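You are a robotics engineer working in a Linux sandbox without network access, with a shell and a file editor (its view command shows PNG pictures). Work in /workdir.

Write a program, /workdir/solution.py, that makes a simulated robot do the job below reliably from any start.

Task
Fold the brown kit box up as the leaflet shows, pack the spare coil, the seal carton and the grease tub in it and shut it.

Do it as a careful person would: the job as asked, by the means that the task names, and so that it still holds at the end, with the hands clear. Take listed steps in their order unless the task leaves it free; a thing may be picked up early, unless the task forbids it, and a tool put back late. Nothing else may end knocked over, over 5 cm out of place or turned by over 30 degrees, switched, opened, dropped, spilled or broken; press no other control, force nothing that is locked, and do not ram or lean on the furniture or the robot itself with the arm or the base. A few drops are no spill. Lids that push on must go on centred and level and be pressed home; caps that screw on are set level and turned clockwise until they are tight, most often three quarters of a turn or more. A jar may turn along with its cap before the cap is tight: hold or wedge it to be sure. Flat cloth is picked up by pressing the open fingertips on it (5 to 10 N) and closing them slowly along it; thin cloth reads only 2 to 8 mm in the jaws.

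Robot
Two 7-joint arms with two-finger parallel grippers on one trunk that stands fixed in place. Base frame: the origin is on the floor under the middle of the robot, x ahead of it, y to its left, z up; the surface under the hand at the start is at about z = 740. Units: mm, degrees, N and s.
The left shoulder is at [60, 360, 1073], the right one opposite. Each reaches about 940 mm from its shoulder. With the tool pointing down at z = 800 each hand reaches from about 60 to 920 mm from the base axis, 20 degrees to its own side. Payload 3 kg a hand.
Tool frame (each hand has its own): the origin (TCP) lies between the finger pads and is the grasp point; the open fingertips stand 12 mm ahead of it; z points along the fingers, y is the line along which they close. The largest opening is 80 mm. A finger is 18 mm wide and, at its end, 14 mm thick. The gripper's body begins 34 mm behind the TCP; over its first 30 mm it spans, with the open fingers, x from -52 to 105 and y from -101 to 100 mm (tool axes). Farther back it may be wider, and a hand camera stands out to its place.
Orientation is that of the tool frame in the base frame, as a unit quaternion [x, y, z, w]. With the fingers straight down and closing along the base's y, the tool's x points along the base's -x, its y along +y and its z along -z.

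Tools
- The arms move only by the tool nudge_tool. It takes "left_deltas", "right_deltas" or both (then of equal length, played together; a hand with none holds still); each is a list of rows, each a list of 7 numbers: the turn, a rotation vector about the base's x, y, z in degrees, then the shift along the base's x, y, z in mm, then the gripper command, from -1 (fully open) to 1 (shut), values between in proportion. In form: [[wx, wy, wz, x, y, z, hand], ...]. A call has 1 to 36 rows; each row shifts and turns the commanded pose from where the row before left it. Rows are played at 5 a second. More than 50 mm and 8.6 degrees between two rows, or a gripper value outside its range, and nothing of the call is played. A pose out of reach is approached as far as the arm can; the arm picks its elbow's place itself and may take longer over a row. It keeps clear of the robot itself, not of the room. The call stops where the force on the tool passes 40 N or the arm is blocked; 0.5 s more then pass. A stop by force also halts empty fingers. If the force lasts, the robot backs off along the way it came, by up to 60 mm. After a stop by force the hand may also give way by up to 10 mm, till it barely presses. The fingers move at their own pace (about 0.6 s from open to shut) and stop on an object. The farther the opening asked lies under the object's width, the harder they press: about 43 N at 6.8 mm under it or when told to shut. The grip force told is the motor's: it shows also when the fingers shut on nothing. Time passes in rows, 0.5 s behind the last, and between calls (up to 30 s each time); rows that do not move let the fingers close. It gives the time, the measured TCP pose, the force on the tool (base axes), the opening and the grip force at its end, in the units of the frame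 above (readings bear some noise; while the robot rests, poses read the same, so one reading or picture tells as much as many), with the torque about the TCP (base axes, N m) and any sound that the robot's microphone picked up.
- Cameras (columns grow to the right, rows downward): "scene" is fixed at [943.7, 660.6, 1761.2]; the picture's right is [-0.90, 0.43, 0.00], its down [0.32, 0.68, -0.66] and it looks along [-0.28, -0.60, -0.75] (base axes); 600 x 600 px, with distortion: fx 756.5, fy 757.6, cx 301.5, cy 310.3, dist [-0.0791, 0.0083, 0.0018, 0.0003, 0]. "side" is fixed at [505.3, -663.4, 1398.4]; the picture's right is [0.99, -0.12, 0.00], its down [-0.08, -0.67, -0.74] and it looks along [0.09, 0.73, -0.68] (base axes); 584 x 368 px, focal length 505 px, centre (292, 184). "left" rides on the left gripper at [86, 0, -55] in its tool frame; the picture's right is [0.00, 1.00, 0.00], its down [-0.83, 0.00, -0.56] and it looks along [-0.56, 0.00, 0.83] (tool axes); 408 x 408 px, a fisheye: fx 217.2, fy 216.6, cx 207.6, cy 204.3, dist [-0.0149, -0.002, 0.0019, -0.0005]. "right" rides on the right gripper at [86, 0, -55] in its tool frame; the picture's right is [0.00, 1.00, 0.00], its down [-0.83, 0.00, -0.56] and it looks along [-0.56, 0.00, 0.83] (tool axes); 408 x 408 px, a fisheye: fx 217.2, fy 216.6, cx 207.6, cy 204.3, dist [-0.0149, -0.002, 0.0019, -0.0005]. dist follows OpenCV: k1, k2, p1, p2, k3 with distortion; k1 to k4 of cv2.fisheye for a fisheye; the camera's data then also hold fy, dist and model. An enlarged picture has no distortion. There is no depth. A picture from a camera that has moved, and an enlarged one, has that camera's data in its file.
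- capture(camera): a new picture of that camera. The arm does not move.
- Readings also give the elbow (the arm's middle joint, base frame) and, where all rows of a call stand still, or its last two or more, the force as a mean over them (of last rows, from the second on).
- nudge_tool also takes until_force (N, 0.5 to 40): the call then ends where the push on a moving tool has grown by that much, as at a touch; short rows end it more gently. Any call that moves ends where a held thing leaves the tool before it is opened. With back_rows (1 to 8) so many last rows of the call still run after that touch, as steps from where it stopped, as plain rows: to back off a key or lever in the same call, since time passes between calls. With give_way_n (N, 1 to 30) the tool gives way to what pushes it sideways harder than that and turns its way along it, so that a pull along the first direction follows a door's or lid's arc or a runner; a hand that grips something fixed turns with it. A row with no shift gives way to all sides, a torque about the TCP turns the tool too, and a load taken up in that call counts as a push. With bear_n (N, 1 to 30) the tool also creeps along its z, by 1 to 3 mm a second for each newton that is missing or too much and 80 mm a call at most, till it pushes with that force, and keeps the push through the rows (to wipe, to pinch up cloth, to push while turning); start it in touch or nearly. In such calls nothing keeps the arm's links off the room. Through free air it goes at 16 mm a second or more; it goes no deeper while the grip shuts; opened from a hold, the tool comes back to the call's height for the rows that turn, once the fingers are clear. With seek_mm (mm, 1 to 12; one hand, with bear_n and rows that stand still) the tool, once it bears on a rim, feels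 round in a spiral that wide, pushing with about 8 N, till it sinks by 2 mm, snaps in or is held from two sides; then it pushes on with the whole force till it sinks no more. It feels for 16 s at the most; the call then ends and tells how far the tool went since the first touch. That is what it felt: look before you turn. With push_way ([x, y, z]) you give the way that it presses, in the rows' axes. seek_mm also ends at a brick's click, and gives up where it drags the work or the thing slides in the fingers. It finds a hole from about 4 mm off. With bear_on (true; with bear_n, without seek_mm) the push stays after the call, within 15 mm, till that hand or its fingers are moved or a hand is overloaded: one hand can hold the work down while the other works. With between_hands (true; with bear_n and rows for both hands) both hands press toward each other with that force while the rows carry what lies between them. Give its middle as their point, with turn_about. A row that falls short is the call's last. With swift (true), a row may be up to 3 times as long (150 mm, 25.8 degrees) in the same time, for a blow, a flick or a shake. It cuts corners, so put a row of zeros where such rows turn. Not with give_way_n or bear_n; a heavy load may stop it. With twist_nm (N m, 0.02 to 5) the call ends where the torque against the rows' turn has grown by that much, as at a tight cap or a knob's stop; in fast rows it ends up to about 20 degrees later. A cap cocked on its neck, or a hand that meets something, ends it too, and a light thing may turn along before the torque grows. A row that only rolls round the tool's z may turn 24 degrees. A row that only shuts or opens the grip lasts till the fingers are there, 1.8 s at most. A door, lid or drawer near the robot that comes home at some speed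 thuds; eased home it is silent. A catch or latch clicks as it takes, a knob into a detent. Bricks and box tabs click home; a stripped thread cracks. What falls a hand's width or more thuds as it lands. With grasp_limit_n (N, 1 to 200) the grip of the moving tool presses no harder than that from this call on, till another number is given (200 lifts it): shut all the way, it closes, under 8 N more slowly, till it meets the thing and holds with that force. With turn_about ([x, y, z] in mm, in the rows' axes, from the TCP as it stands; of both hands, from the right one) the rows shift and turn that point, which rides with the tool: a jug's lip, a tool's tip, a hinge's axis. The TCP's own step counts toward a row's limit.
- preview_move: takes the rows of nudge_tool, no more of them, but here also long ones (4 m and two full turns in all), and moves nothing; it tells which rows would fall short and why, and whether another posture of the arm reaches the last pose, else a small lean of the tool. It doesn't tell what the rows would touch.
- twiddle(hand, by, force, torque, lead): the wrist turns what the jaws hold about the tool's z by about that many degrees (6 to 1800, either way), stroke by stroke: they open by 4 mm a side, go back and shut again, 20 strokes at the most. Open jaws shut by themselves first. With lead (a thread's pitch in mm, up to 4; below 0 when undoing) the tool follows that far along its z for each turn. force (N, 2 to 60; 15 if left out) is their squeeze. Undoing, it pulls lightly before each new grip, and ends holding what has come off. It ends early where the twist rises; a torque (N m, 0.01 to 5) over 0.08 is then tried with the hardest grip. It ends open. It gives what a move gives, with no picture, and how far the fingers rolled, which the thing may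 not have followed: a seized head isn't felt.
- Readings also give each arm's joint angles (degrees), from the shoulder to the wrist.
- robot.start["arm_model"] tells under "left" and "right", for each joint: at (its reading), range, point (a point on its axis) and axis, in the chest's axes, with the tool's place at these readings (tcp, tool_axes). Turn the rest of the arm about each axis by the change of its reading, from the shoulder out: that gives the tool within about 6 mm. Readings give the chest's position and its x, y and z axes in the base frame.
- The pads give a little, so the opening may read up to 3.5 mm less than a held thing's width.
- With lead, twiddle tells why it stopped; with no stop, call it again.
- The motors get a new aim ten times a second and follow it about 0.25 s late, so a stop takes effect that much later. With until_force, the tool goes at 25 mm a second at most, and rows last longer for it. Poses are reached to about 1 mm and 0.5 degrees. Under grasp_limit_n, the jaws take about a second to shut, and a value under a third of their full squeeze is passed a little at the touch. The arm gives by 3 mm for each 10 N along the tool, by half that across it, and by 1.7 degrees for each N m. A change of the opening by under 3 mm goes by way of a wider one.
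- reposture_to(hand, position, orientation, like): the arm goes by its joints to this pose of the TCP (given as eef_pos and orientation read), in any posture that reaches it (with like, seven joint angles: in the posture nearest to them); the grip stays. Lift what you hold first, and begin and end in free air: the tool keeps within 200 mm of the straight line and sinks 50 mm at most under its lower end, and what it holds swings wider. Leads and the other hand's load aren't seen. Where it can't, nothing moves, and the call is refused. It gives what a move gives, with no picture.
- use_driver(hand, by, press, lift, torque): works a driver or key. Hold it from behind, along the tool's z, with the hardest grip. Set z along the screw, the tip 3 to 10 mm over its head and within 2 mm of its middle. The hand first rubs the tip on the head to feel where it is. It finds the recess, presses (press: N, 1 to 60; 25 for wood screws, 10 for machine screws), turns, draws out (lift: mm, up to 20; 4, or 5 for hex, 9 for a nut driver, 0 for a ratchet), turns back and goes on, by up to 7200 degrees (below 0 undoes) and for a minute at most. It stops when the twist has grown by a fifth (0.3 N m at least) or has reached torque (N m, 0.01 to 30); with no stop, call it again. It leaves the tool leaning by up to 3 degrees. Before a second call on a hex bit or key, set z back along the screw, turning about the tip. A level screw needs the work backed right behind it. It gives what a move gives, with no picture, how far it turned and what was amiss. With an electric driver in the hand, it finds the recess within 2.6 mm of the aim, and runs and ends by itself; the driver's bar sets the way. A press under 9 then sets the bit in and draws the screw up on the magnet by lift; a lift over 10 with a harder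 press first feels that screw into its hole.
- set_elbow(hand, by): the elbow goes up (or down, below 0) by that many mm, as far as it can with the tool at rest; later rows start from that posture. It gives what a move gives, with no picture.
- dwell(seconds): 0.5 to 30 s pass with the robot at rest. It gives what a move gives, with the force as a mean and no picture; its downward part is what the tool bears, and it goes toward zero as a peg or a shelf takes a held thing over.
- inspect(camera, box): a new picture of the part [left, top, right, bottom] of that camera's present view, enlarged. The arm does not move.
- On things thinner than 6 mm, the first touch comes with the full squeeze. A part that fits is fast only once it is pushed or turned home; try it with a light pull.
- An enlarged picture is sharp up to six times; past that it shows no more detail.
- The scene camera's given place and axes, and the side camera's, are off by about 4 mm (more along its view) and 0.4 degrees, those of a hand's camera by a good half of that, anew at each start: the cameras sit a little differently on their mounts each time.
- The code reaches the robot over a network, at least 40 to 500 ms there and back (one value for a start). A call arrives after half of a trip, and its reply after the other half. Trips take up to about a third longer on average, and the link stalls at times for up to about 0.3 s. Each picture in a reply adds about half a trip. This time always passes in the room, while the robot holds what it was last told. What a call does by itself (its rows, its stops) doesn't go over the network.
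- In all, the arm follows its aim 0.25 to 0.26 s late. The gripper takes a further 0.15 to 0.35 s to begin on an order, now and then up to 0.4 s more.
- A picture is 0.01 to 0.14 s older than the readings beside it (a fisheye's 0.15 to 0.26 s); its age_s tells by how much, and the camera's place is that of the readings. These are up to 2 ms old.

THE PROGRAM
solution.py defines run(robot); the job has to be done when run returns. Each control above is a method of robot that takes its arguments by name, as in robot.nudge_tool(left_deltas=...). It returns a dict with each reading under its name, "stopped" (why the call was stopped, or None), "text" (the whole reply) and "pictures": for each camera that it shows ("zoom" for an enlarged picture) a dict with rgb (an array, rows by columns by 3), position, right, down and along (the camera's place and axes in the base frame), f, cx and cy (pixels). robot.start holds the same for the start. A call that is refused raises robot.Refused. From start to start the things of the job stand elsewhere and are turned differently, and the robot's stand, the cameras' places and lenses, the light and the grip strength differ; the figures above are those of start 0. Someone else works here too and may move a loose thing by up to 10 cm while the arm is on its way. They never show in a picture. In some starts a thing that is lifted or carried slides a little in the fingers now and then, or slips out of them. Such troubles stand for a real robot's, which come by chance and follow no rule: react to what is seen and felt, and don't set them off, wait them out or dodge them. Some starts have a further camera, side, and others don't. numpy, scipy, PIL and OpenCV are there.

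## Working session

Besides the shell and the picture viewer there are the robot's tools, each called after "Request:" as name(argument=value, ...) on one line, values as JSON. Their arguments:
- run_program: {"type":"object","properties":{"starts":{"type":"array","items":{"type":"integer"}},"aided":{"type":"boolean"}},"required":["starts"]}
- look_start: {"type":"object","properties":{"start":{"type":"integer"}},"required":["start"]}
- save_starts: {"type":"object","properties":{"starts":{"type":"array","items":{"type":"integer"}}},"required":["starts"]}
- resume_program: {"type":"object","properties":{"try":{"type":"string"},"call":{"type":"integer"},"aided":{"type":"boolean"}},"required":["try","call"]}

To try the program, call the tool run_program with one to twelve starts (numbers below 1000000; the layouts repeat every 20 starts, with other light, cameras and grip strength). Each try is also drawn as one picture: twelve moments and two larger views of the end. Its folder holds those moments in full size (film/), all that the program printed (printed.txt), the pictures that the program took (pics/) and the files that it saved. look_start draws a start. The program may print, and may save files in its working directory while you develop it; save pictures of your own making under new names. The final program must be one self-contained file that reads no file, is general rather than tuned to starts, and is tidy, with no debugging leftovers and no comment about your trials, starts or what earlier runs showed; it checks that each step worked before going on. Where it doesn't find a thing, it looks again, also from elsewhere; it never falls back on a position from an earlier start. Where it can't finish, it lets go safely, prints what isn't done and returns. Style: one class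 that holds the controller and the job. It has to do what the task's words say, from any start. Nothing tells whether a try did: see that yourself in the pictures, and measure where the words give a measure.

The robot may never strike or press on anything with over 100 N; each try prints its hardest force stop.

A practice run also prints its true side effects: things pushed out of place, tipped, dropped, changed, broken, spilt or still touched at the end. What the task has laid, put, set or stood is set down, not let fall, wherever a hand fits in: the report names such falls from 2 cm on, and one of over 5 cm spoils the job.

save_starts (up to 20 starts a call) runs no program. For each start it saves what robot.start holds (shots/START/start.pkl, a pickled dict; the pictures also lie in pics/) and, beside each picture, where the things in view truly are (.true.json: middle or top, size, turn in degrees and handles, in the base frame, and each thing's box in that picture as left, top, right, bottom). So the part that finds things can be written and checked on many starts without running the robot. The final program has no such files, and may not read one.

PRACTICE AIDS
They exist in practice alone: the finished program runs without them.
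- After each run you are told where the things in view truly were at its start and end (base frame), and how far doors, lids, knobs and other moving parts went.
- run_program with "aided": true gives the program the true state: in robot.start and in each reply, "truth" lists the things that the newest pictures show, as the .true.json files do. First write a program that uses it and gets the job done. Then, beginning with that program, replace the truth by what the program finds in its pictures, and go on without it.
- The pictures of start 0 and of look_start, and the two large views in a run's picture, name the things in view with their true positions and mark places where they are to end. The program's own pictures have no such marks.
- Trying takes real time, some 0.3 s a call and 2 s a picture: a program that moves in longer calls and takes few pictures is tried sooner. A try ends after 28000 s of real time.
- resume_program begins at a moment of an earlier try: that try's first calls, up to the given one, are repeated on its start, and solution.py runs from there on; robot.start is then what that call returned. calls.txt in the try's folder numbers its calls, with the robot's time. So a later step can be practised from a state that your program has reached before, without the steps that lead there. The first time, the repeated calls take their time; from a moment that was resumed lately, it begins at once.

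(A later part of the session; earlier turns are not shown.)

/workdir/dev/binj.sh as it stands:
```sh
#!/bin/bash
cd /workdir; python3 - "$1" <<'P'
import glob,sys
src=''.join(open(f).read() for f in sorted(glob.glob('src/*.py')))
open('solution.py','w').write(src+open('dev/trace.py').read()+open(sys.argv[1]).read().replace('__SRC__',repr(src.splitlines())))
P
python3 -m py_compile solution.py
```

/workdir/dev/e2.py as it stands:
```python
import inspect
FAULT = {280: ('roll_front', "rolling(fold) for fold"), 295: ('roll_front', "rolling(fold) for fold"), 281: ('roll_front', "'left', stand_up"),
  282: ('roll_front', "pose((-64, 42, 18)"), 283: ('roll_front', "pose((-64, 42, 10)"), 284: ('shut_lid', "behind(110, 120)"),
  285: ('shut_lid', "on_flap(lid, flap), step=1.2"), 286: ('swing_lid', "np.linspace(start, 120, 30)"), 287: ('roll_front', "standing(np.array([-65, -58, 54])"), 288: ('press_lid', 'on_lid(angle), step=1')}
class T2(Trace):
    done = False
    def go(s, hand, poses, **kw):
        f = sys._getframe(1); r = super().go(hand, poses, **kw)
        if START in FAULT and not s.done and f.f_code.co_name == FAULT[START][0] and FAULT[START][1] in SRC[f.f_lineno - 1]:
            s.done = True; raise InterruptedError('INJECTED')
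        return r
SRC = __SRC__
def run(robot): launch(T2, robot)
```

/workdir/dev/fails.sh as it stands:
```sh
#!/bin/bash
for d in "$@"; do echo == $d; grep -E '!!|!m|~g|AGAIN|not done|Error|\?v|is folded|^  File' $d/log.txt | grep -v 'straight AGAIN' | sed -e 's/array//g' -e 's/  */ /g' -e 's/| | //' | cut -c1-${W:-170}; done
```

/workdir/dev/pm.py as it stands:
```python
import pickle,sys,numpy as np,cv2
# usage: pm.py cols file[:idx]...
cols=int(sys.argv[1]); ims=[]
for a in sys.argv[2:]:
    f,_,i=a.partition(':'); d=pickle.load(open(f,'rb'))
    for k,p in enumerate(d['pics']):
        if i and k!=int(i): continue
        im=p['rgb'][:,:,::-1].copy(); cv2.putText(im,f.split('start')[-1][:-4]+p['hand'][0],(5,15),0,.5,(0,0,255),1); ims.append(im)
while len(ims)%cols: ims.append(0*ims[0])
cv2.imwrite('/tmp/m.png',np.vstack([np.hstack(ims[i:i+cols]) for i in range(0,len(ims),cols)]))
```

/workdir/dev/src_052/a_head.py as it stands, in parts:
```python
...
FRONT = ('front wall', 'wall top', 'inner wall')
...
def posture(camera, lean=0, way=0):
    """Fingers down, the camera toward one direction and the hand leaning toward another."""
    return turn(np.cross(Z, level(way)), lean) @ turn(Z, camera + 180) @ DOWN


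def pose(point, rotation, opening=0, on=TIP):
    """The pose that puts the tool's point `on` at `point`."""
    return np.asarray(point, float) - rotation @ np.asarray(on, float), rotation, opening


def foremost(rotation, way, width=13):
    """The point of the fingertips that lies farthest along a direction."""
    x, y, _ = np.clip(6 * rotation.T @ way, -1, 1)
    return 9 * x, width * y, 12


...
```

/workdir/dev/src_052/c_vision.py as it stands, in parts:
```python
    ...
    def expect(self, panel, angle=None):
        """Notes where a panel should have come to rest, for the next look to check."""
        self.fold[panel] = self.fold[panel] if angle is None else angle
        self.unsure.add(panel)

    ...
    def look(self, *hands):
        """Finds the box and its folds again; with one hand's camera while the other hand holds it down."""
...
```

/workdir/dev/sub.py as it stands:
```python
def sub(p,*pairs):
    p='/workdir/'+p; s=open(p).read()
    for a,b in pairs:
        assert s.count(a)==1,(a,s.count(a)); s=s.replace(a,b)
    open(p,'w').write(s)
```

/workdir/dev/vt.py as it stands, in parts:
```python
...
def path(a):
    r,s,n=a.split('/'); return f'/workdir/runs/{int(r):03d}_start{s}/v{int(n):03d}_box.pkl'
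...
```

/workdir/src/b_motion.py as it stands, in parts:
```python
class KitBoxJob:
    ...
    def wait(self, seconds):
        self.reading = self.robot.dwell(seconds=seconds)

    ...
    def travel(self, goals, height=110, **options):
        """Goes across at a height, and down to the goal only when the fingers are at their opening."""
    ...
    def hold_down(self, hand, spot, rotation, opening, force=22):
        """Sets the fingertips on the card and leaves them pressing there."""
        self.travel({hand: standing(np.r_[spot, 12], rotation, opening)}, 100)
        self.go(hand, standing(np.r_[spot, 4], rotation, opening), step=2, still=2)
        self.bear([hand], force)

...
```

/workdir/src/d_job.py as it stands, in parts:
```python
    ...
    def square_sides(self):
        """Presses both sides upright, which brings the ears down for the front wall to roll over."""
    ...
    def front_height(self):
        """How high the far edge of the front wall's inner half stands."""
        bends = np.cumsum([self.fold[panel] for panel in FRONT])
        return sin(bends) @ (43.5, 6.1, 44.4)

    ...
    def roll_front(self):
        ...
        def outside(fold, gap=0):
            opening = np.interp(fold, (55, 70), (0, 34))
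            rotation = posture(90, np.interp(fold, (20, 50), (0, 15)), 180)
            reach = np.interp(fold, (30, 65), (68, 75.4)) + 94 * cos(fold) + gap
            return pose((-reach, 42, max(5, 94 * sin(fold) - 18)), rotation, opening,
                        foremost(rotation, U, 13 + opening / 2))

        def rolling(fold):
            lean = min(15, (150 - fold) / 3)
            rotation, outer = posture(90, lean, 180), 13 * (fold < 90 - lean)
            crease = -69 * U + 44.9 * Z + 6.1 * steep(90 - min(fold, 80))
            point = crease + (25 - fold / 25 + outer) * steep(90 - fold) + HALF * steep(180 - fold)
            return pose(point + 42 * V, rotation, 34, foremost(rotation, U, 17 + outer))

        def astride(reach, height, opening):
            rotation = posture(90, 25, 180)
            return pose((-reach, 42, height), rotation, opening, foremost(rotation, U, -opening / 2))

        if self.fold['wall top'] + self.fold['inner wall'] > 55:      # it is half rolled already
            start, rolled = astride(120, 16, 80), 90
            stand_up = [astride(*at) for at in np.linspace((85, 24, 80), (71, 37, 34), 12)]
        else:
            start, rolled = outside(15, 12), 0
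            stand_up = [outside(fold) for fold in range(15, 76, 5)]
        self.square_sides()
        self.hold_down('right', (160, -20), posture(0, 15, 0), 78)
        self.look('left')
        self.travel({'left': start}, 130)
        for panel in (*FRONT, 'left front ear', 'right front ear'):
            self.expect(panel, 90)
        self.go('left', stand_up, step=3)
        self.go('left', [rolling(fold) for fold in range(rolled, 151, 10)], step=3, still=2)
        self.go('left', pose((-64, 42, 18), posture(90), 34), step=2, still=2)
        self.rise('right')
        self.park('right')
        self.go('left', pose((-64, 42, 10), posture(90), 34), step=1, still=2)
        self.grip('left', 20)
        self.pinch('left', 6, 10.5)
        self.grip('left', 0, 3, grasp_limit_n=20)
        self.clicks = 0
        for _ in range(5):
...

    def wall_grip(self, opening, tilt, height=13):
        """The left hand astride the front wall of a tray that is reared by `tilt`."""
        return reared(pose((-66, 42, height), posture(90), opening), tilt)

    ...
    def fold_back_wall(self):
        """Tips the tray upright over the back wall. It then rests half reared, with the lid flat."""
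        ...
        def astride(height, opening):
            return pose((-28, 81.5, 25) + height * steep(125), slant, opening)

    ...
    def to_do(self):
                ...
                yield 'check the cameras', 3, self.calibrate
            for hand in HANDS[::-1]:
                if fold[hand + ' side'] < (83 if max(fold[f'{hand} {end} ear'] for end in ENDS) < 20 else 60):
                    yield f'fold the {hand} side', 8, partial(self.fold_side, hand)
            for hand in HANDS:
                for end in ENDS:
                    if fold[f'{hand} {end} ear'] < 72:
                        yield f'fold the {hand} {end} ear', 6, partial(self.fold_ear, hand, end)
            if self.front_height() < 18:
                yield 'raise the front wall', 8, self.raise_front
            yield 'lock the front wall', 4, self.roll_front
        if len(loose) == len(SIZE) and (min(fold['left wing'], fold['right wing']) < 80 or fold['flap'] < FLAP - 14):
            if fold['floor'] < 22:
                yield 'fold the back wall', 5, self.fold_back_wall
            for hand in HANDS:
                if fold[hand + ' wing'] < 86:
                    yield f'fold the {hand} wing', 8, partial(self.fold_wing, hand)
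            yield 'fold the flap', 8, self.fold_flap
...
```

```bash
cd /workdir/runs; for d in 051_* 052_* 053_*; do grep -B2 -m1 '## lock the front wall' $d/log.txt | grep ' v[0-9]' | sed -e 's/.*n2//' | cut -c14-60; done | tr '\n' ';'; echo; for s in 281 284 285 286 287 288; do echo == $s; grep -A60 INJECTED 053_start$s/log.txt | grep -E '##|!m|!!|\?v|END' | cut -c1-130 | head -7; done; W=140 ../dev/fails.sh 053_start28[145678] | grep -E '==|!m|!!'
```

```text
0 fw=11/11 wt=13/16 iw=4/1;0 fw=4/4 wt=18/21 iw=3/0; fw=5/6 wt=17/22 iw=6/0; fw=9/11 wt=13/16 iw=7/0;0 fw=10/12 wt=15/16 iw=4/1;0 fw=15/16 wt=8/6 iw=2/1;-0 fw=16/18 wt=8/0 iw=-5/1; fw=6/9 wt=17/18 iw=3/0; fw=17/18 wt=8/4 iw=-2/1; fw=9/10 wt=13/15 iw=4/0;0 fw=3/4 wt=19/22 iw=4/0;0 fw=8/10 wt=17/18 iw=3/0;0 fw=10/11 wt=15/17 iw=3/0;-0 fw=7/9 wt=16/18 iw=5/0;fw=8/10 wt=16/18 iw=6/2;-0 fw=5/6 wt=17/22 iw=7/0; fw=2/4 wt=17/21 iw=6/-0;fw=11/13 wt=14/9 iw=-2/0;-0 fw=17/19 wt=6/2 iw=-2/1;0 fw=12/16 wt=10/5 iw=-0/0;0 fw=9/11 wt=14/16 iw=4/0;-0 fw=6/7 wt=15/21 iw=8/0;0 fw=9/12 wt=17/15 iw=-1/0; fw=10/12 wt=18/17 iw=2/1;0 fw=9/11 wt=17/17 iw=3/1; fw=5/6 wt=17/17 iw=3/0;fw=3/4 wt=20/21 iw=2/0;0 fw=4/5 wt=17/19 iw=5/0; fw=10/12 wt=17/17 iw=3/1; fw=9/10 wt=15/16 iw=3/0; fw=3/4 wt=19/21 iw=4/0;
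== 281
746 !! INJECTED w=33.6,77.9 | | d1,1,0 L-2,-1,1 R-2,-1,19
765 ?v v25 n2 1.00 d-0,0,1 fw=20/20 wt=-3/15 iw=25/1 lfe=87/84 rfe=86/86
765 ## lock the front wall AGAIN @487,-58,-3 sw-0,1 | | d-0,0,1 
882 ## fold the back wall @492,-60,-3 sw1,-0 | | d0,0,-0 
932 ## fold the left wing @336,-57,-0 sw-3,-2 | | d-0,-0,0 
1022 ## fold the right wing @337,-59,-0 sw-3,-6 | | d-1,-0,0 
1108 ## fold the flap @338,-58,0 sw-3,-6 | | d-1,-1,-0 
== 284
1434 !! INJECTED w=30.5,49.8 | | d1,0,0 
1454 ?v v45 n2 0.97 d-3,-0,0 bw=91/86 l=78/82 f=71/91
1454 ## press the lid home @456,5,-0 sw0,-0 | | d-3,-0,0 
1494 END | bw=87 f=85 fw=89 iw=96 lbe=89 lfe=90 ls=90 lw=92 l=95 rbe=89 rfe=90 rs=90 rw=94 wt=83 | d-1,-0,0 
== 285
1266 !! INJECTED w=29.8,50.0 | | d0,0,0 L-4,0,2 R4,-1,-1
1287 ## shut the lid AGAIN @437,-55,-0 sw-0,1 | | d1,1,0 
1391 END | bw=87 f=85 fw=89 iw=96 lbe=89 lfe=90 ls=90 lw=93 l=95 rbe=90 rfe=90 rs=90 rw=94 wt=82 | d-0,1,-0 
== 286
1268 !! INJECTED w=2.6,50.7 | | d-1,-0,-0 
1289 ## set the tray down AGAIN @402,-5,-1 sw-0,0 | | d-0,-0,-0 
1312 ## shut the lid AGAIN @450,0,-0 sw-0,0 | | d-0,-0,0 
1420 END | bw=87 f=84 fw=89 iw=96 lbe=89 lfe=90 ls=90 lw=90 l=95 rbe=89 rfe=90 rs=90 rw=94 wt=83 | d0,0,-0 
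== 287
815 !! INJECTED w=9.5,0.0 | | d4,-1,-0 L1,-0,8
839 ## fold the back wall @451,-49,4 sw-0,-0 | | d-1,-0,-0 
887 ## fold the left wing @335,-10,0 sw-3,-2 | | d0,0,-0 
987 ## fold the right wing @336,-11,0 sw-3,-2 | | d-0,-0,-0 
1079 ## fold the flap @337,-10,0 sw-3,-4 | | d0,0,-0 
1151 ## fold the flap AGAIN @336,-8,-1 sw-3,-3 | | d-0,0,-0 
== 288
1379 !! INJECTED w=43.5,50.0 | | d-5,-2,-1 
1398 ?v v49 n2 0.99 d-0,0,-0 bw=86/86 l=86/86 f=62/90
1398 ## press the lid home @443,-8,0 sw-0,-0 | | d-0,0,-0 
1437 END | bw=87 f=85 fw=89 iw=95 lbe=89 lfe=90 ls=90 lw=94 l=94 rbe=89 rfe=90 rs=89 rw=95 wt=84 | d0,-0,-0 
== 053_start281
52 !m drag_blank:749 stopped in row 4 (left hand): the arm was blocked (arm near the other arm); the commanded pose is now the measured one[
746 !! INJECTED w=33.6,77.9 d1,1,0 L-2,-1,1 R-2,-1,19
1272 !! the spare coil has slipped out w=0.0,79.8 d-1,0,0 
1307 !! the spare coil has slipped out w=0.0,79.8 d-1,0,0 
== 053_start284
1434 !! INJECTED w=30.5,49.8 d1,0,0 
== 053_start285
1266 !! INJECTED w=29.8,50.0 d0,0,0 L-4,0,2 R4,-1,-1
== 053_start286
1268 !! INJECTED w=2.6,50.7 d-1,-0,-0 
== 053_start287
296 !m overfold:799 stopped in row 12 (left hand): the arm was blocked (hand on something outside); the commanded pose is now the measured o
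298 !m release:417 stopped in row 6 (left hand): the arm was blocked (hand on something outside); the commanded pose is now the measured one
815 !! INJECTED w=9.5,0.0 d4,-1,-0 L1,-0,8
== 053_start288
1214 !! the spare coil has moved w=79.9,79.9 d-0,-0,0 
1379 !! INJECTED w=43.5,50.0 d-5,-2,-1 
```

```bash
cd /workdir/runs; grep -B28 -A12 'overfold:799 stopped' 053_start287/log.txt | cut -c1-260; grep -B3 -A3 'drag_blank:749 stopped' 053_start281/log.txt | cut -c1-260
```

```text
108 ## check the cameras @437,-11,1 sw0,2 | | d-2,-0,-1 
mounts [ 0.7  1.   1.5  0.2 -0.3  0.1] [ 2.  -3.6 -1.7 -0.3  0.   0.1] {'near': np.float64(258.0), 'right': np.float64(-386.0), 'left': np.float64(250.0)}
126    v9 n2 1.00 d-1,-0,-0
126 ## fold the right side @436,-11,0 sw-1,0 | | d-1,-0,-0 
168 lift_edge:779 | rs=4 | d0,1,-0 L-2,5,23 R1,-12,-0
170 lift_edge:779 | rs=13 | d0,1,-0 L-3,5,22 R1,-12,-1
172 lift_edge:779 | rs=21 | d0,1,-0 L-3,7,22 R1,-11,0
174 lift_edge:779 | rs=32 | d0,2,-0 L-3,6,22 R-0,-10,1
176 lift_edge:779 | rs=40 | d0,2,-0 L-2,6,22 R1,-11,3
178 lift_edge:779 | rs=49 | d0,2,-0 L-2,7,22 R-1,-10,5
180 lift_edge:779 | rs=53 | d0,2,-0 L-3,5,22 R-1,-6,4
181 lift_edge:782 | rs=24 | d0,2,-0 L-3,6,22
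186    v10 n1 0.85 d-1,-0,-0 rs=25/24
201 overfold:797 | rs=88 | d-1,-0,-0 L-3,3,21 R-0,-3,-1
206 overfold:799 | rbe=-39 rfe=-39 rs=150 | d-1,-0,-0 L-2,4,20 R-3,-12,14
215 overfold:801 | rbe=-35 rfe=-35 rs=92 | d-1,-0,-0 L-1,3,21
224    v11 n2 1.00 d-0,1,-0 rs=93/92 rfe=-36/-35 rbe=-36/-35
224 ## fold the left side @435,-11,0 sw-1,-2 | | d-0,1,-0 
261 lift_edge:779 | ls=4 | d1,-0,1 L2,13,0 R-4,-5,23
263 lift_edge:779 | ls=12 | d1,-0,1 L2,12,-0 R-4,-6,23
265 lift_edge:779 | ls=20 | d1,-0,1 L1,9,-0 R-4,-6,23
267 lift_edge:779 | ls=29 | d1,-0,1 L0,9,2 R-3,-6,23
269 lift_edge:779 | ls=38 | d1,-0,1 L1,8,1 R-4,-6,22
271 lift_edge:779 | ls=46 | d1,-0,1 L1,10,4 R-3,-6,23
273 lift_edge:779 | ls=51 | d1,-0,1 L3,6,2 R-3,-6,22
274 lift_edge:782 | ls=23 | d1,-0,1 R-4,-7,22
279    v12 n1 0.81 d-1,0,0 ls=23/23
292 overfold:797 | ls=88 | d0,0,0 L-1,3,1 R-3,-4,22
296 !m overfold:799 stopped in row 12 (left hand): the arm was blocked (hand on something outside); the commanded pose is now the measured one[-1. 67. 27.]sw1,8 | ls=131 | d0,-2,0 L1,1,2
298 !m release:417 stopped in row 6 (left hand): the arm was blocked (hand on something outside); the commanded pose is now the measured one[  1. -44.  16.]sw1,8 | ls=118 | d1,-10,0 L-1,1,4
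300 release:417 | ls=70 | d3,-37,3 
reset left [3. 0.] -3
reset right [ 5. -0.] -4
316    v13 n2 1.00 d-1,1,0 ls=72/70
316 ## fold the left side AGAIN @441,-48,4 sw-1,-1 | | d-1,1,0 
328    v14 n1 0.82 d-0,0,0
341 overfold:797 | ls=91 | d-0,0,0 R-3,1,21
346 overfold:799 | lbe=-69 lfe=-63 ls=158 | d1,0,0 L-3,11,20 R-1,-2,19
355 overfold:801 | lbe=-39 lfe=-35 ls=93 | d1,0,0 R-1,-2,20
363    v15 n2 1.00 d-0,0,0 ls=95/93 lfe=-36/-35 lbe=-40/-39
363 ## fold the left back ear @441,-48,4 sw-1,-0 | | d-0,0,0 
touch 7.7 58.9
43    v4 n2 0.82 d1,2,0
43 ## lay the blank straight @388,-90,-24 sw1,3 | | d1,2,0 
52 !m drag_blank:749 stopped in row 4 (left hand): the arm was blocked (arm near the other arm); the commanded pose is now the measured one[-15.  94.  49.] [ 14. -97.  50.]sw3,1 | | d1,2,0 
reset left [3. 0.] -3
reset right [ 8. -2.] -2
68    v5 n2 0.82 d1,2,0
```

```bash
cd /workdir/runs; ls 053_start287 | head -20 | tr '\n' ' '; grep -nE ' (29[0-9]|30[01])(\.[0-9]+)? s' 053_start287/calls.txt | cut -c1-330 | head -12; grep -l 'something outside' 0[345]*/log.txt; grep -h 'something outside' 0[345]*/log.txt | cut -c1-60 | head -20
```

```text
calls.txt film film.png log.txt pics printed.txt solution.py v001_box.pkl v002_thing.pkl v003_thing.pkl v004_box.pkl v005_thing.pkl v006_thing.pkl v007_box.pkl v008_box.pkl v009_box.pkl v010_box.pkl v011_box.pkl v012_box.pkl v013_box.pkl 202:202 292.5 s nudge_tool
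203:203 292.7 s preview_move
204:204 292.9 s preview_move
205:205 293.1 s preview_move
206:206 296.0 s nudge_tool
207:207 297.8 s nudge_tool
208:208 299.9 s nudge_tool
209:209 300.1 s preview_move
210:210 300.3 s preview_move
211:211 300.5 s preview_move
046_start61/log.txt
046_start63/log.txt
053_start287/log.txt
126 !! drag_blank:385 stopped in row 8 (left hand): the arm 
52 !! drag_blank:386 stopped in row 11 (left hand): the arm 
135 !! drag_blank:386 stopped in row 6 (left hand): the arm 
211 !! drag_blank:386 stopped in row 5 (left hand): the arm 
243 !! drag_blank:386 stopped in row 1 (left hand): the arm 
303 !! drag_blank:386 stopped in row 3 (left hand): the arm 
355 !! drag_blank:386 stopped in row 3 (left hand): the arm 
296 !m overfold:799 stopped in row 12 (left hand): the arm w
298 !m release:417 stopped in row 6 (left hand): the arm was
```

```bash
cd /workdir/runs; grep -h 'something outside' 046_start6[13]/log.txt | cut -c1-250 | head -3; sed -n 1,22p 053_start287/log.txt | cut -c1-200; cd ..; python3 dev/pm.py 3 runs/053_start287/v011_box.pkl runs/053_start287/v012_box.pkl
```

```text
126 !! drag_blank:385 stopped in row 8 (left hand): the arm was blocked (hand on something outside); the commanded pose is now the measured one[array([ 1.3, 83.3,  5.7]), array([ 18.8, -32.1,   5.6])] | | d9,26,-1 L-1,2,1
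52 !! drag_blank:386 stopped in row 11 (left hand): the arm was blocked (hand on something outside); the commanded pose is now the measured one[array([80.5, 29. ,  5.6]), array([-23.8, -22.7,   5.6])] | | d29,0,-10 
135 !! drag_blank:386 stopped in row 6 (left hand): the arm was blocked (hand on something outside); the commanded pose is now the measured one[array([36. , 47.2,  5.5]), array([-42.7, -40. ,   5.4])] | | d1,1,-4 
4    v1 n2 0.97 d-2,1,-0
4 ## move the grease tub aside @471,35,7 sw-1,-2 | | d-2,1,-0 
13    v2 grease tub False (array([ 461.6, -161.4]), 225) ([458.0, -159.0, 754.0], 169.0, 0)
15    v3 grease tub False (array([ 462.8, -161. ]), 315) ([458.0, -159.0, 754.0], 169.0, 0)
touch 7.7 42.9
42    v4 n2 0.91 d-2,1,-0
42 ## move the spare coil aside @471,36,7 sw0,-0 | | d-2,1,-0 
51    v5 spare coil False (array([589.2, 183.4]), 63) ([591.0, 187.0, 754.0], -26.0, 0)
54    v6 spare coil False (array([587.6, 181.6]), 63) ([591.0, 187.0, 754.0], -26.0, 0)
touch 6.3 35.9
79    v7 n2 0.89 d-2,1,-0
79 ## lay the blank straight @471,36,7 sw2,-0 | | d-2,1,-0 
108    v8 n2 0.89 d-2,-0,-1
108 ## check the cameras @437,-11,1 sw0,2 | | d-2,-0,-1 
mounts [ 0.7  1.   1.5  0.2 -0.3  0.1] [ 2.  -3.6 -1.7 -0.3  0.   0.1] {'near': np.float64(258.0), 'right': np.float64(-386.0), 'left': np.float64(250.0)}
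126    v9 n2 1.00 d-1,-0,-0
126 ## fold the right side @436,-11,0 sw-1,0 | | d-1,-0,-0 
168 lift_edge:779 | rs=4 | d0,1,-0 L-2,5,23 R1,-12,-0
170 lift_edge:779 | rs=13 | d0,1,-0 L-3,5,22 R1,-12,-1
172 lift_edge:779 | rs=21 | d0,1,-0 L-3,7,22 R1,-11,0
174 lift_edge:779 | rs=32 | d0,2,-0 L-3,6,22 R-0,-10,1
176 lift_edge:779 | rs=40 | d0,2,-0 L-2,6,22 R1,-11,3
```

View /workdir/runs/053_start287/film.png

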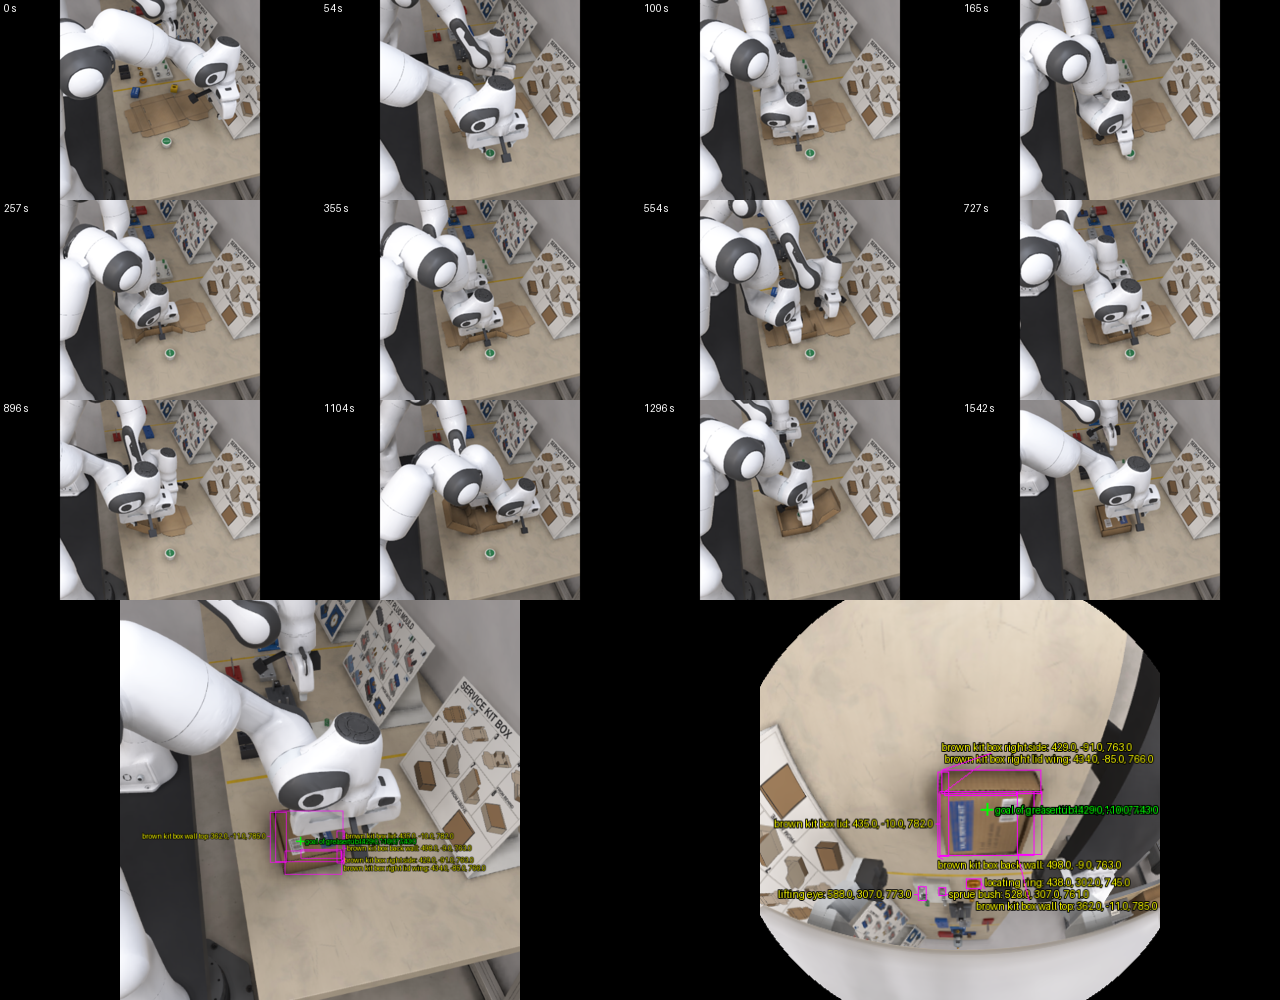

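```bash
cd /workdir; cat > /tmp/ed.py <<'E'
import sys; sys.path.insert(0,'dev')
from sub import sub
sub('src/d_job.py',
("""        def astride(reach, height, opening):
            rotation = posture(90, 25, 180)
            return pose((-reach, 42, height), rotation, opening, foremost(rotation, U, -opening / 2))

        if self.fold['wall top'] + self.fold['inner wall'] > 55:      # it is half rolled already
            start, rolled = astride(120, 16, 80), 90
            stand_up = [astride(*at) for at in np.linspace((85, 24, 80), (71, 37, 34), 12)]
        else:
            start, rolled = outside(15, 12), 0
            stand_up = [outside(fold) for fold in range(15, 76, 5)]
        self.square_sides()
        self.hold_down('right', (160, -20), posture(0, 15, 0), 78)
        self.look('left')
        self.travel({'left': start}, 130)
        for panel in (*FRONT, 'left front ear', 'right front ear'):
            self.expect(panel, 90)
        self.go('left', stand_up, step=3)
        self.go('left', [rolling(fold) for fold in range(rolled, 151, 10)], step=3, still=2)
""","""        self.square_sides()
        self.hold_down('right', (160, -20), posture(0, 15, 0), 78)
        self.look('left')
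        self.travel({'left': outside(15, 12)})
        for panel in (*FRONT, 'left front ear', 'right front ear'):
            self.expect(panel, 90)
        self.go('left', [outside(fold) for fold in range(15, 76, 5)], step=3)
        self.go('left', [rolling(fold) for fold in range(0, 151, 10)], step=3, still=2)
"""),
("""    def wall_grip(self""","""    def unroll_front(self):
        \"\"\"Lays a front wall that has sprung back half rolled out flat, so that it can be rolled afresh.\"\"\"
        start, *stroke = [pose((u, 0, z), posture(90)) for u, z in ((-20, 48), (-100, 45), (-140, 4.5))]
        self.hold_down('right', (160, -20), posture(0, 15, 0), 78)
        self.travel({'left': start}, 130)
        for panel in FRONT:
            self.expect(panel, 15)
        self.go('left', stroke, step=4)
        self.wait(5)

    def wall_grip(self"""),
("""            if self.front_height() < 18:
""","""            if 30 < fold['front wall'] < 80:
                yield 'lay the front wall out again', 4, self.unroll_front
            if self.front_height() < 18:
"""))
s=open('dev/e2.py').read()
a=s.index('FAULT ='); b=s.index('class T2')
s=s[:a]+'''FAULT = {280: ('roll_front', "rolling(fold) for fold"), 295: ('roll_front', "rolling(fold) for fold"), 
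  282: ('roll_front', "pose((-64, 42, 18)"), 289: ('roll_front', "pose((-64, 42, 10)")}
'''+s[b:]
s=s.replace("    def go(s","    def fold_back_wall(s): raise RuntimeError('enough')\n    def go(s")
open('dev/e2.py','w').write(s)
E
python3 /tmp/ed.py; dev/binj.sh dev/e2.py
```

```text
(no output)
```

Request:
run_program(starts=[280,282,289,295], aided=true)

```text
start 280: the program ran to its end; ended at 995 s after 639 calls; force stops 0; side effects: none; picture: runs/054_start280/film.png
truly, at the start (base frame, mm): brown kit box middle [551.0, -33.0, 741.0], turned -102.0 degrees; spare coil middle [527.0, 180.0, 754.0], turned 120.0 degrees; brown kit box inside top [553.0, -34.0, 743.0], turned -102.0 degrees; seal carton middle [693.0, 196.0, 753.0], turned 73.0 degrees; grease tub middle [635.0, -268.0, 754.0], turned 151.0 degrees; brown kit box right side middle [530.0, -135.0, 741.0], turned to 0.0 degrees (shut 90.0, open 0.0); sprue bush middle [628.0, 407.0, 761.0], turned -90.0 degrees; lifting eye middle [688.0, 407.0, 773.0], turned -90.0 degrees; brown kit box right front ear middle [439.0, -116.0, 741.0], turned to -0.0 degrees (shut 90.0, open 0.0); brown kit box right back ear middle [619.0, -152.0, 741.0], turned to 0.0 degrees (shut 90.0, open 0.0); locating ring middle [538.0, 402.0, 745.0], turned 90.0 degrees; brown kit box left side middle [572.0, 68.0, 741.0], turned to 0.0 degrees (shut 90.0, open 0.0); guide pillar middle [628.0, 467.0, 761.0], turned -90.0 degrees; return spring middle [688.0, 467.0, 769.0], turned -90.0 degrees; brown kit box front wall middle [462.0, -15.0, 741.0], turned to -0.0 degrees (shut 90.0, open 0.0); brown kit box left front ear middle [481.0, 86.0, 741.0], turned to -0.0 degrees (shut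 90.0, open 0.0)
truly, at the end (base frame, mm): brown kit box middle [510.0, 3.0, 742.0], turned -89.0 degrees; spare coil middle [534.0, 217.0, 754.0], turned -180.0 degrees; brown kit box inside top [511.0, 3.0, 743.0], turned -89.0 degrees; seal carton middle [693.0, 196.0, 753.0], turned 73.0 degrees; grease tub middle [635.0, -268.0, 754.0], turned 151.0 degrees; locating ring middle [538.0, 402.0, 745.0], turned 90.0 degrees; spacer block middle [443.0, 457.0, 757.0], turned -90.0 degrees; sprue bush middle [628.0, 407.0, 761.0], turned -90.0 degrees; brown kit box left side middle [508.0, 85.0, 763.0], turned to 90.1 degrees (shut 90.0, open 0.0); brown kit box right side middle [512.0, -78.0, 763.0], turned to 90.6 degrees (shut 90.0, open 0.0); brown kit box left front ear middle [441.0, 56.0, 763.0], turned to 87.1 degrees (shut 90.0, open 0.0); brown kit box right front ear middle [444.0, -53.0, 763.0], turned to 87.5 degrees (shut 90.0, open 0.0); lifting eye middle [688.0, 407.0, 773.0], turned -90.0 degrees; brown kit box left back ear middle [576.0, 62.0, 763.0], turned to 85.2 degrees (shut 90.0, open 0.0); guide pillar middle [628.0, 467.0, 761.0], turned -90.0 degrees; brown kit box right back ear middle [578.0, -52.0, 763.0], turned to 86.5 degrees (shut 90.0, open 0.0)
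truly, parts that move: brown kit box right side turns from 90 (shut) to 0 (open) degrees: 0 at the start, 0 to 156.3 on the way, 90.6 at the end; brown kit box right front ear turns from 90 (shut) to 0 (open) degrees: -0 at the start, -64 to 149.4 on the way, 87.5 at the end; brown kit box right back ear turns from 90 (shut) to 0 (open) degrees: 0 at the start, -64.8 to 149.3 on the way, 86.5 at the end; brown kit box left side turns from 90 (shut) to 0 (open) degrees: 0 at the start, 0 to 155 on the way, 90.1 at the end; brown kit box front wall turns from 90 (shut) to 0 (open) degrees: -0 at the start, -0.1 to 90.6 on the way, 49.6 at the end; brown kit box left front ear turns from 90 (shut) to 0 (open) degrees: -0 at the start, -60.4 to 150.2 on the way, 87.1 at the end; brown kit box wall top turns from 90 (shut) to 0 (open) degrees: -0 at the start, -0.6 to 98 on the way, 53.8 at the end; brown kit box inner wall turns from 90 (shut) to 0 (open) degrees: 0 at the start, -1.5 to 33.8 on the way, 14.9 at the end

start 282: the program ran to its end; ended at 971 s after 649 calls; force stops 0; side effects: none; picture: runs/054_start282/film.png
truly, at the start (base frame, mm): brown kit box middle [473.0, -91.0, 741.0], turned -87.0 degrees; spare coil middle [474.0, 63.0, 754.0], turned 154.0 degrees; brown kit box inside top [475.0, -91.0, 743.0], turned -87.0 degrees; seal carton middle [621.0, 98.0, 753.0], turned 0.0 degrees; grease tub middle [370.0, -325.0, 754.0], turned 88.0 degrees; lifting eye middle [588.0, 307.0, 773.0], turned -90.0 degrees; return spring middle [588.0, 367.0, 769.0], turned -90.0 degrees; sprue bush middle [528.0, 307.0, 761.0], turned -90.0 degrees; pin holder middle [558.0, 367.0, 754.0], turned -90.0 degrees; guide pillar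 middle [528.0, 367.0, 761.0], turned -90.0 degrees; return spring middle [588.0, 427.0, 769.0], turned -90.0 degrees; brown kit box left lid wing middle [647.0, 11.0, 741.0], turned to 0.0 degrees (shut 90.0, open 0.0); guide pillar middle [528.0, 427.0, 761.0], turned -90.0 degrees; locating ring middle [438.0, 302.0, 745.0], turned 90.0 degrees; brown kit box left back ear middle [558.0, 16.0, 741.0], turned to 0.0 degrees (shut 90.0, open 0.0); core insert middle [438.0, 365.0, 751.0], turned -90.0 degrees
truly, at the end (base frame, mm): brown kit box middle [445.0, -47.0, 742.0], turned -90.0 degrees; spare coil middle [478.0, 194.0, 754.0], turned -180.0 degrees; brown kit box inside top [446.0, -47.0, 743.0], turned -90.0 degrees; seal carton middle [617.0, 198.0, 753.0], turned -180.0 degrees; grease tub middle [370.0, -325.0, 754.0], turned 88.0 degrees; sprue bush middle [528.0, 307.0, 761.0], turned -90.0 degrees; lifting eye middle [588.0, 307.0, 773.0], turned -90.0 degrees; locating ring middle [438.0, 302.0, 745.0], turned 90.0 degrees; guide pillar middle [528.0, 367.0, 761.0], turned -90.0 degrees; core insert middle [438.0, 365.0, 751.0], turned -90.0 degrees; return spring middle [588.0, 367.0, 769.0], turned -90.0 degrees; pin holder middle [558.0, 367.0, 754.0], turned -90.0 degrees; brown kit box right side middle [445.0, -128.0, 763.0], turned to 90.0 degrees (shut 90.0, open 0.0); guide pillar middle [528.0, 427.0, 761.0], turned -90.0 degrees; spacer block middle [343.0, 357.0, 757.0], turned -90.0 degrees; core insert middle [438.0, 427.0, 751.0], turned -90.0 degrees
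truly, parts that move: brown kit box left lid wing turns from 90 (shut) to 0 (open) degrees: 0 at the start, 0 to 0.4 on the way, 0.3 at the end; brown kit box left back ear turns from 90 (shut) to 0 (open) degrees: 0 at the start, -71.8 to 146 on the way, 84.3 at the end; brown kit box right side turns from 90 (shut) to 0 (open) degrees: 0 at the start, 0 to 154.8 on the way, 90 at the end; brown kit box right back ear turns from 90 (shut) to 0 (open) degrees: 0 at the start, -59.7 to 148 on the way, 85 at the end; brown kit box right front ear turns from 90 (shut) to 0 (open) degrees: -0 at the start, -59.8 to 145 on the way, 87 at the end; brown kit box back wall turns from 90 (shut) to 0 (open) degrees: -0 at the start, -2.3 to 3.6 on the way, -0 at the end; brown kit box front wall turns from 90 (shut) to 0 (open) degrees: -0 at the start, -0.1 to 90.6 on the way, 49.7 at the end; brown kit box wall top turns from 90 (shut) to 0 (open) degrees: -0 at the start, -0.7 to 98.1 on the way, 56.2 at the end

start 289: the program ran to its end; ended at 823 s after 627 calls; force stops 0; side effects: none; picture: runs/054_start289/film.png
truly, at the start (base frame, mm): brown kit box middle [448.0, -30.0, 741.0], turned -119.0 degrees; spare coil middle [700.0, 80.0, 754.0], turned -46.0 degrees; brown kit box inside top [450.0, -31.0, 743.0], turned -119.0 degrees; seal carton middle [676.0, 196.0, 753.0], turned 65.0 degrees; grease tub middle [482.0, -263.0, 754.0], turned 146.0 degrees; brown kit box right lid wing middle [561.0, -198.0, 741.0], turned to 0.0 degrees (shut 90.0, open 0.0); brown kit box right back ear middle [478.0, -164.0, 741.0], turned to 0.0 degrees (shut 90.0, open 0.0); brown kit box left front ear middle [416.0, 105.0, 741.0], turned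 to -0.0 degrees (shut 90.0, open 0.0); brown kit box lid middle [603.0, -115.0, 741.0], turned to -0.0 degrees (shut 90.0, open 0.0); brown kit box back wall middle [528.0, -74.0, 741.0], turned to -0.0 degrees (shut 90.0, open 0.0); sprue bush middle [578.0, 357.0, 761.0], turned -90.0 degrees; locating ring middle [488.0, 352.0, 745.0], turned 90.0 degrees; brown kit box left side middle [498.0, 60.0, 741.0], turned to 0.0 degrees (shut 90.0, open 0.0); brown kit box right side middle [399.0, -121.0, 741.0], turned to 0.0 degrees (shut 90.0, open 0.0); brown kit box lid flap middle [674.0, -153.0, 741.0], turned to 0.0 degrees (shut 90.0, open 0.0); lifting eye middle [638.0, 357.0, 773.0], turned -90.0 degrees
truly, at the end (base frame, mm): brown kit box middle [472.0, 44.0, 742.0], turned -83.0 degrees; spare coil middle [563.0, 229.0, 754.0], turned 0.0 degrees; brown kit box inside top [473.0, 44.0, 743.0], turned -83.0 degrees; seal carton middle [692.0, 253.0, 753.0], turned -180.0 degrees; grease tub middle [482.0, -263.0, 754.0], turned 146.0 degrees; locating ring middle [488.0, 352.0, 745.0], turned 90.0 degrees; sprue bush middle [578.0, 357.0, 761.0], turned -90.0 degrees; brown kit box left side middle [462.0, 125.0, 763.0], turned to 89.9 degrees (shut 90.0, open 0.0); core insert middle [488.0, 415.0, 751.0], turned -90.0 degrees; lifting eye middle [638.0, 357.0, 773.0], turned -90.0 degrees; spacer block middle [393.0, 407.0, 757.0], turned -90.0 degrees; guide pillar middle [578.0, 417.0, 761.0], turned -90.0 degrees; brown kit box left back ear middle [533.0, 109.0, 763.0], turned to 84.5 degrees (shut 90.0, open 0.0); return spring middle [638.0, 417.0, 769.0], turned -90.0 degrees; pin holder middle [608.0, 417.0, 754.0], turned -90.0 degrees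; brown kit box left front ear middle [399.0, 90.0, 763.0], turned to 86.8 degrees (shut 90.0, open 0.0)
truly, parts that move: brown kit box right lid wing turns from 90 (shut) to 0 (open) degrees: 0 at the start, 0 to 0.3 on the way, 0.3 at the end; brown kit box right back ear turns from 90 (shut) to 0 (open) degrees: 0 at the start, -64.6 to 148.1 on the way, 83.8 at the end; brown kit box left front ear turns from 90 (shut) to 0 (open) degrees: -0 at the start, -61.9 to 147.2 on the way, 86.8 at the end; brown kit box lid turns from 90 (shut) to 0 (open) degrees: -0 at the start, -0.1 to 1.9 on the way, 0 at the end; brown kit box back wall turns from 90 (shut) to 0 (open) degrees: -0 at the start, -3.1 to 2.9 on the way, -0 at the end; brown kit box left side turns from 90 (shut) to 0 (open) degrees: 0 at the start, 0 to 155.5 on the way, 89.9 at the end; brown kit box right side turns from 90 (shut) to 0 (open) degrees: 0 at the start, 0 to 156.3 on the way, 90 at the end; brown kit box lid flap turns from 90 (shut) to 0 (open) degrees: 0 at the start, 0 to 0.2 on the way, 0.2 at the end

start 295: the program ran to its end; ended at 854 s after 590 calls; force stops 0; side effects: none; picture: runs/054_start295/film.png
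truly, at the start (base frame, mm): brown kit box middle [464.0, -97.0, 741.0], turned -78.0 degrees; spare coil middle [431.0, 193.0, 754.0], turned 3.0 degrees; brown kit box inside top [466.0, -96.0, 743.0], turned -78.0 degrees; seal carton middle [602.0, 189.0, 753.0], turned 127.0 degrees; grease tub middle [601.0, -243.0, 754.0], turned 30.0 degrees; sprue bush middle [578.0, 307.0, 761.0], turned -90.0 degrees; lifting eye middle [638.0, 307.0, 773.0], turned -90.0 degrees; brown kit box right back ear middle [573.0, -178.0, 741.0], turned to 0.0 degrees (shut 90.0, open 0.0); locating ring middle [488.0, 302.0, 745.0], turned 90.0 degrees; brown kit box right side middle [485.0, -197.0, 741.0], turned to 0.0 degrees (shut 90.0, open 0.0); brown kit box left back ear middle [531.0, 23.0, 741.0], turned to 0.0 degrees (shut 90.0, open 0.0); guide pillar middle [578.0, 367.0, 761.0], turned -90.0 degrees; brown kit box right lid wing middle [658.0, -150.0, 741.0], turned to 0.0 degrees (shut 90.0, open 0.0); brown kit box left lid wing middle [620.0, 32.0, 741.0], turned to 0.0 degrees (shut 90.0, open 0.0); return spring middle [638.0, 367.0, 769.0], turned -90.0 degrees; core insert middle [488.0, 365.0, 751.0], turned -90.0 degrees
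truly, at the end (base frame, mm): brown kit box middle [457.0, -2.0, 742.0], turned -90.0 degrees; spare coil middle [431.0, 193.0, 754.0], turned 3.0 degrees; brown kit box inside top [459.0, -2.0, 743.0], turned -90.0 degrees; seal carton middle [586.0, 208.0, 753.0], turned -90.0 degrees; grease tub middle [601.0, -243.0, 754.0], turned 30.0 degrees; sprue bush middle [578.0, 307.0, 761.0], turned -90.0 degrees; locating ring middle [488.0, 302.0, 745.0], turned 90.0 degrees; core insert middle [488.0, 365.0, 751.0], turned -90.0 degrees; spacer block middle [393.0, 357.0, 757.0], turned -90.0 degrees; guide pillar middle [578.0, 367.0, 761.0], turned -90.0 degrees; lifting eye middle [638.0, 307.0, 773.0], turned -90.0 degrees; return spring middle [638.0, 367.0, 769.0], turned -90.0 degrees; pin holder middle [608.0, 367.0, 754.0], turned -90.0 degrees; guide pillar middle [578.0, 427.0, 761.0], turned -90.0 degrees; brown kit box right side middle [457.0, -83.0, 763.0], turned to 90.0 degrees (shut 90.0, open 0.0); brown kit box left side middle [458.0, 80.0, 763.0], turned to 90.0 degrees (shut 90.0, open 0.0)
truly, parts that move: brown kit box right back ear turns from 90 (shut) to 0 (open) degrees: 0 at the start, -64.5 to 147.4 on the way, 84.7 at the end; brown kit box right side turns from 90 (shut) to 0 (open) degrees: 0 at the start, 0 to 156.3 on the way, 90 at the end; brown kit box left back ear turns from 90 (shut) to 0 (open) degrees: 0 at the start, -58 to 146.2 on the way, 84 at the end; brown kit box right lid wing turns from 90 (shut) to 0 (open) degrees: 0 at the start, 0 to 0.3 on the way, 0.3 at the end; brown kit box left lid wing turns from 90 (shut) to 0 (open) degrees: 0 at the start, 0 to 0.4 on the way, 0.3 at the end; brown kit box right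 front ear turns from 90 (shut) to 0 (open) degrees: -0 at the start, -63.4 to 148.1 on the way, 87 at the end; brown kit box front wall turns from 90 (shut) to 0 (open) degrees: -0 at the start, -0.1 to 90.6 on the way, 49.8 at the end; brown kit box back wall turns from 90 (shut) to 0 (open) degrees: -0 at the start, -2.8 to 3 on the way, -0 at the end
```

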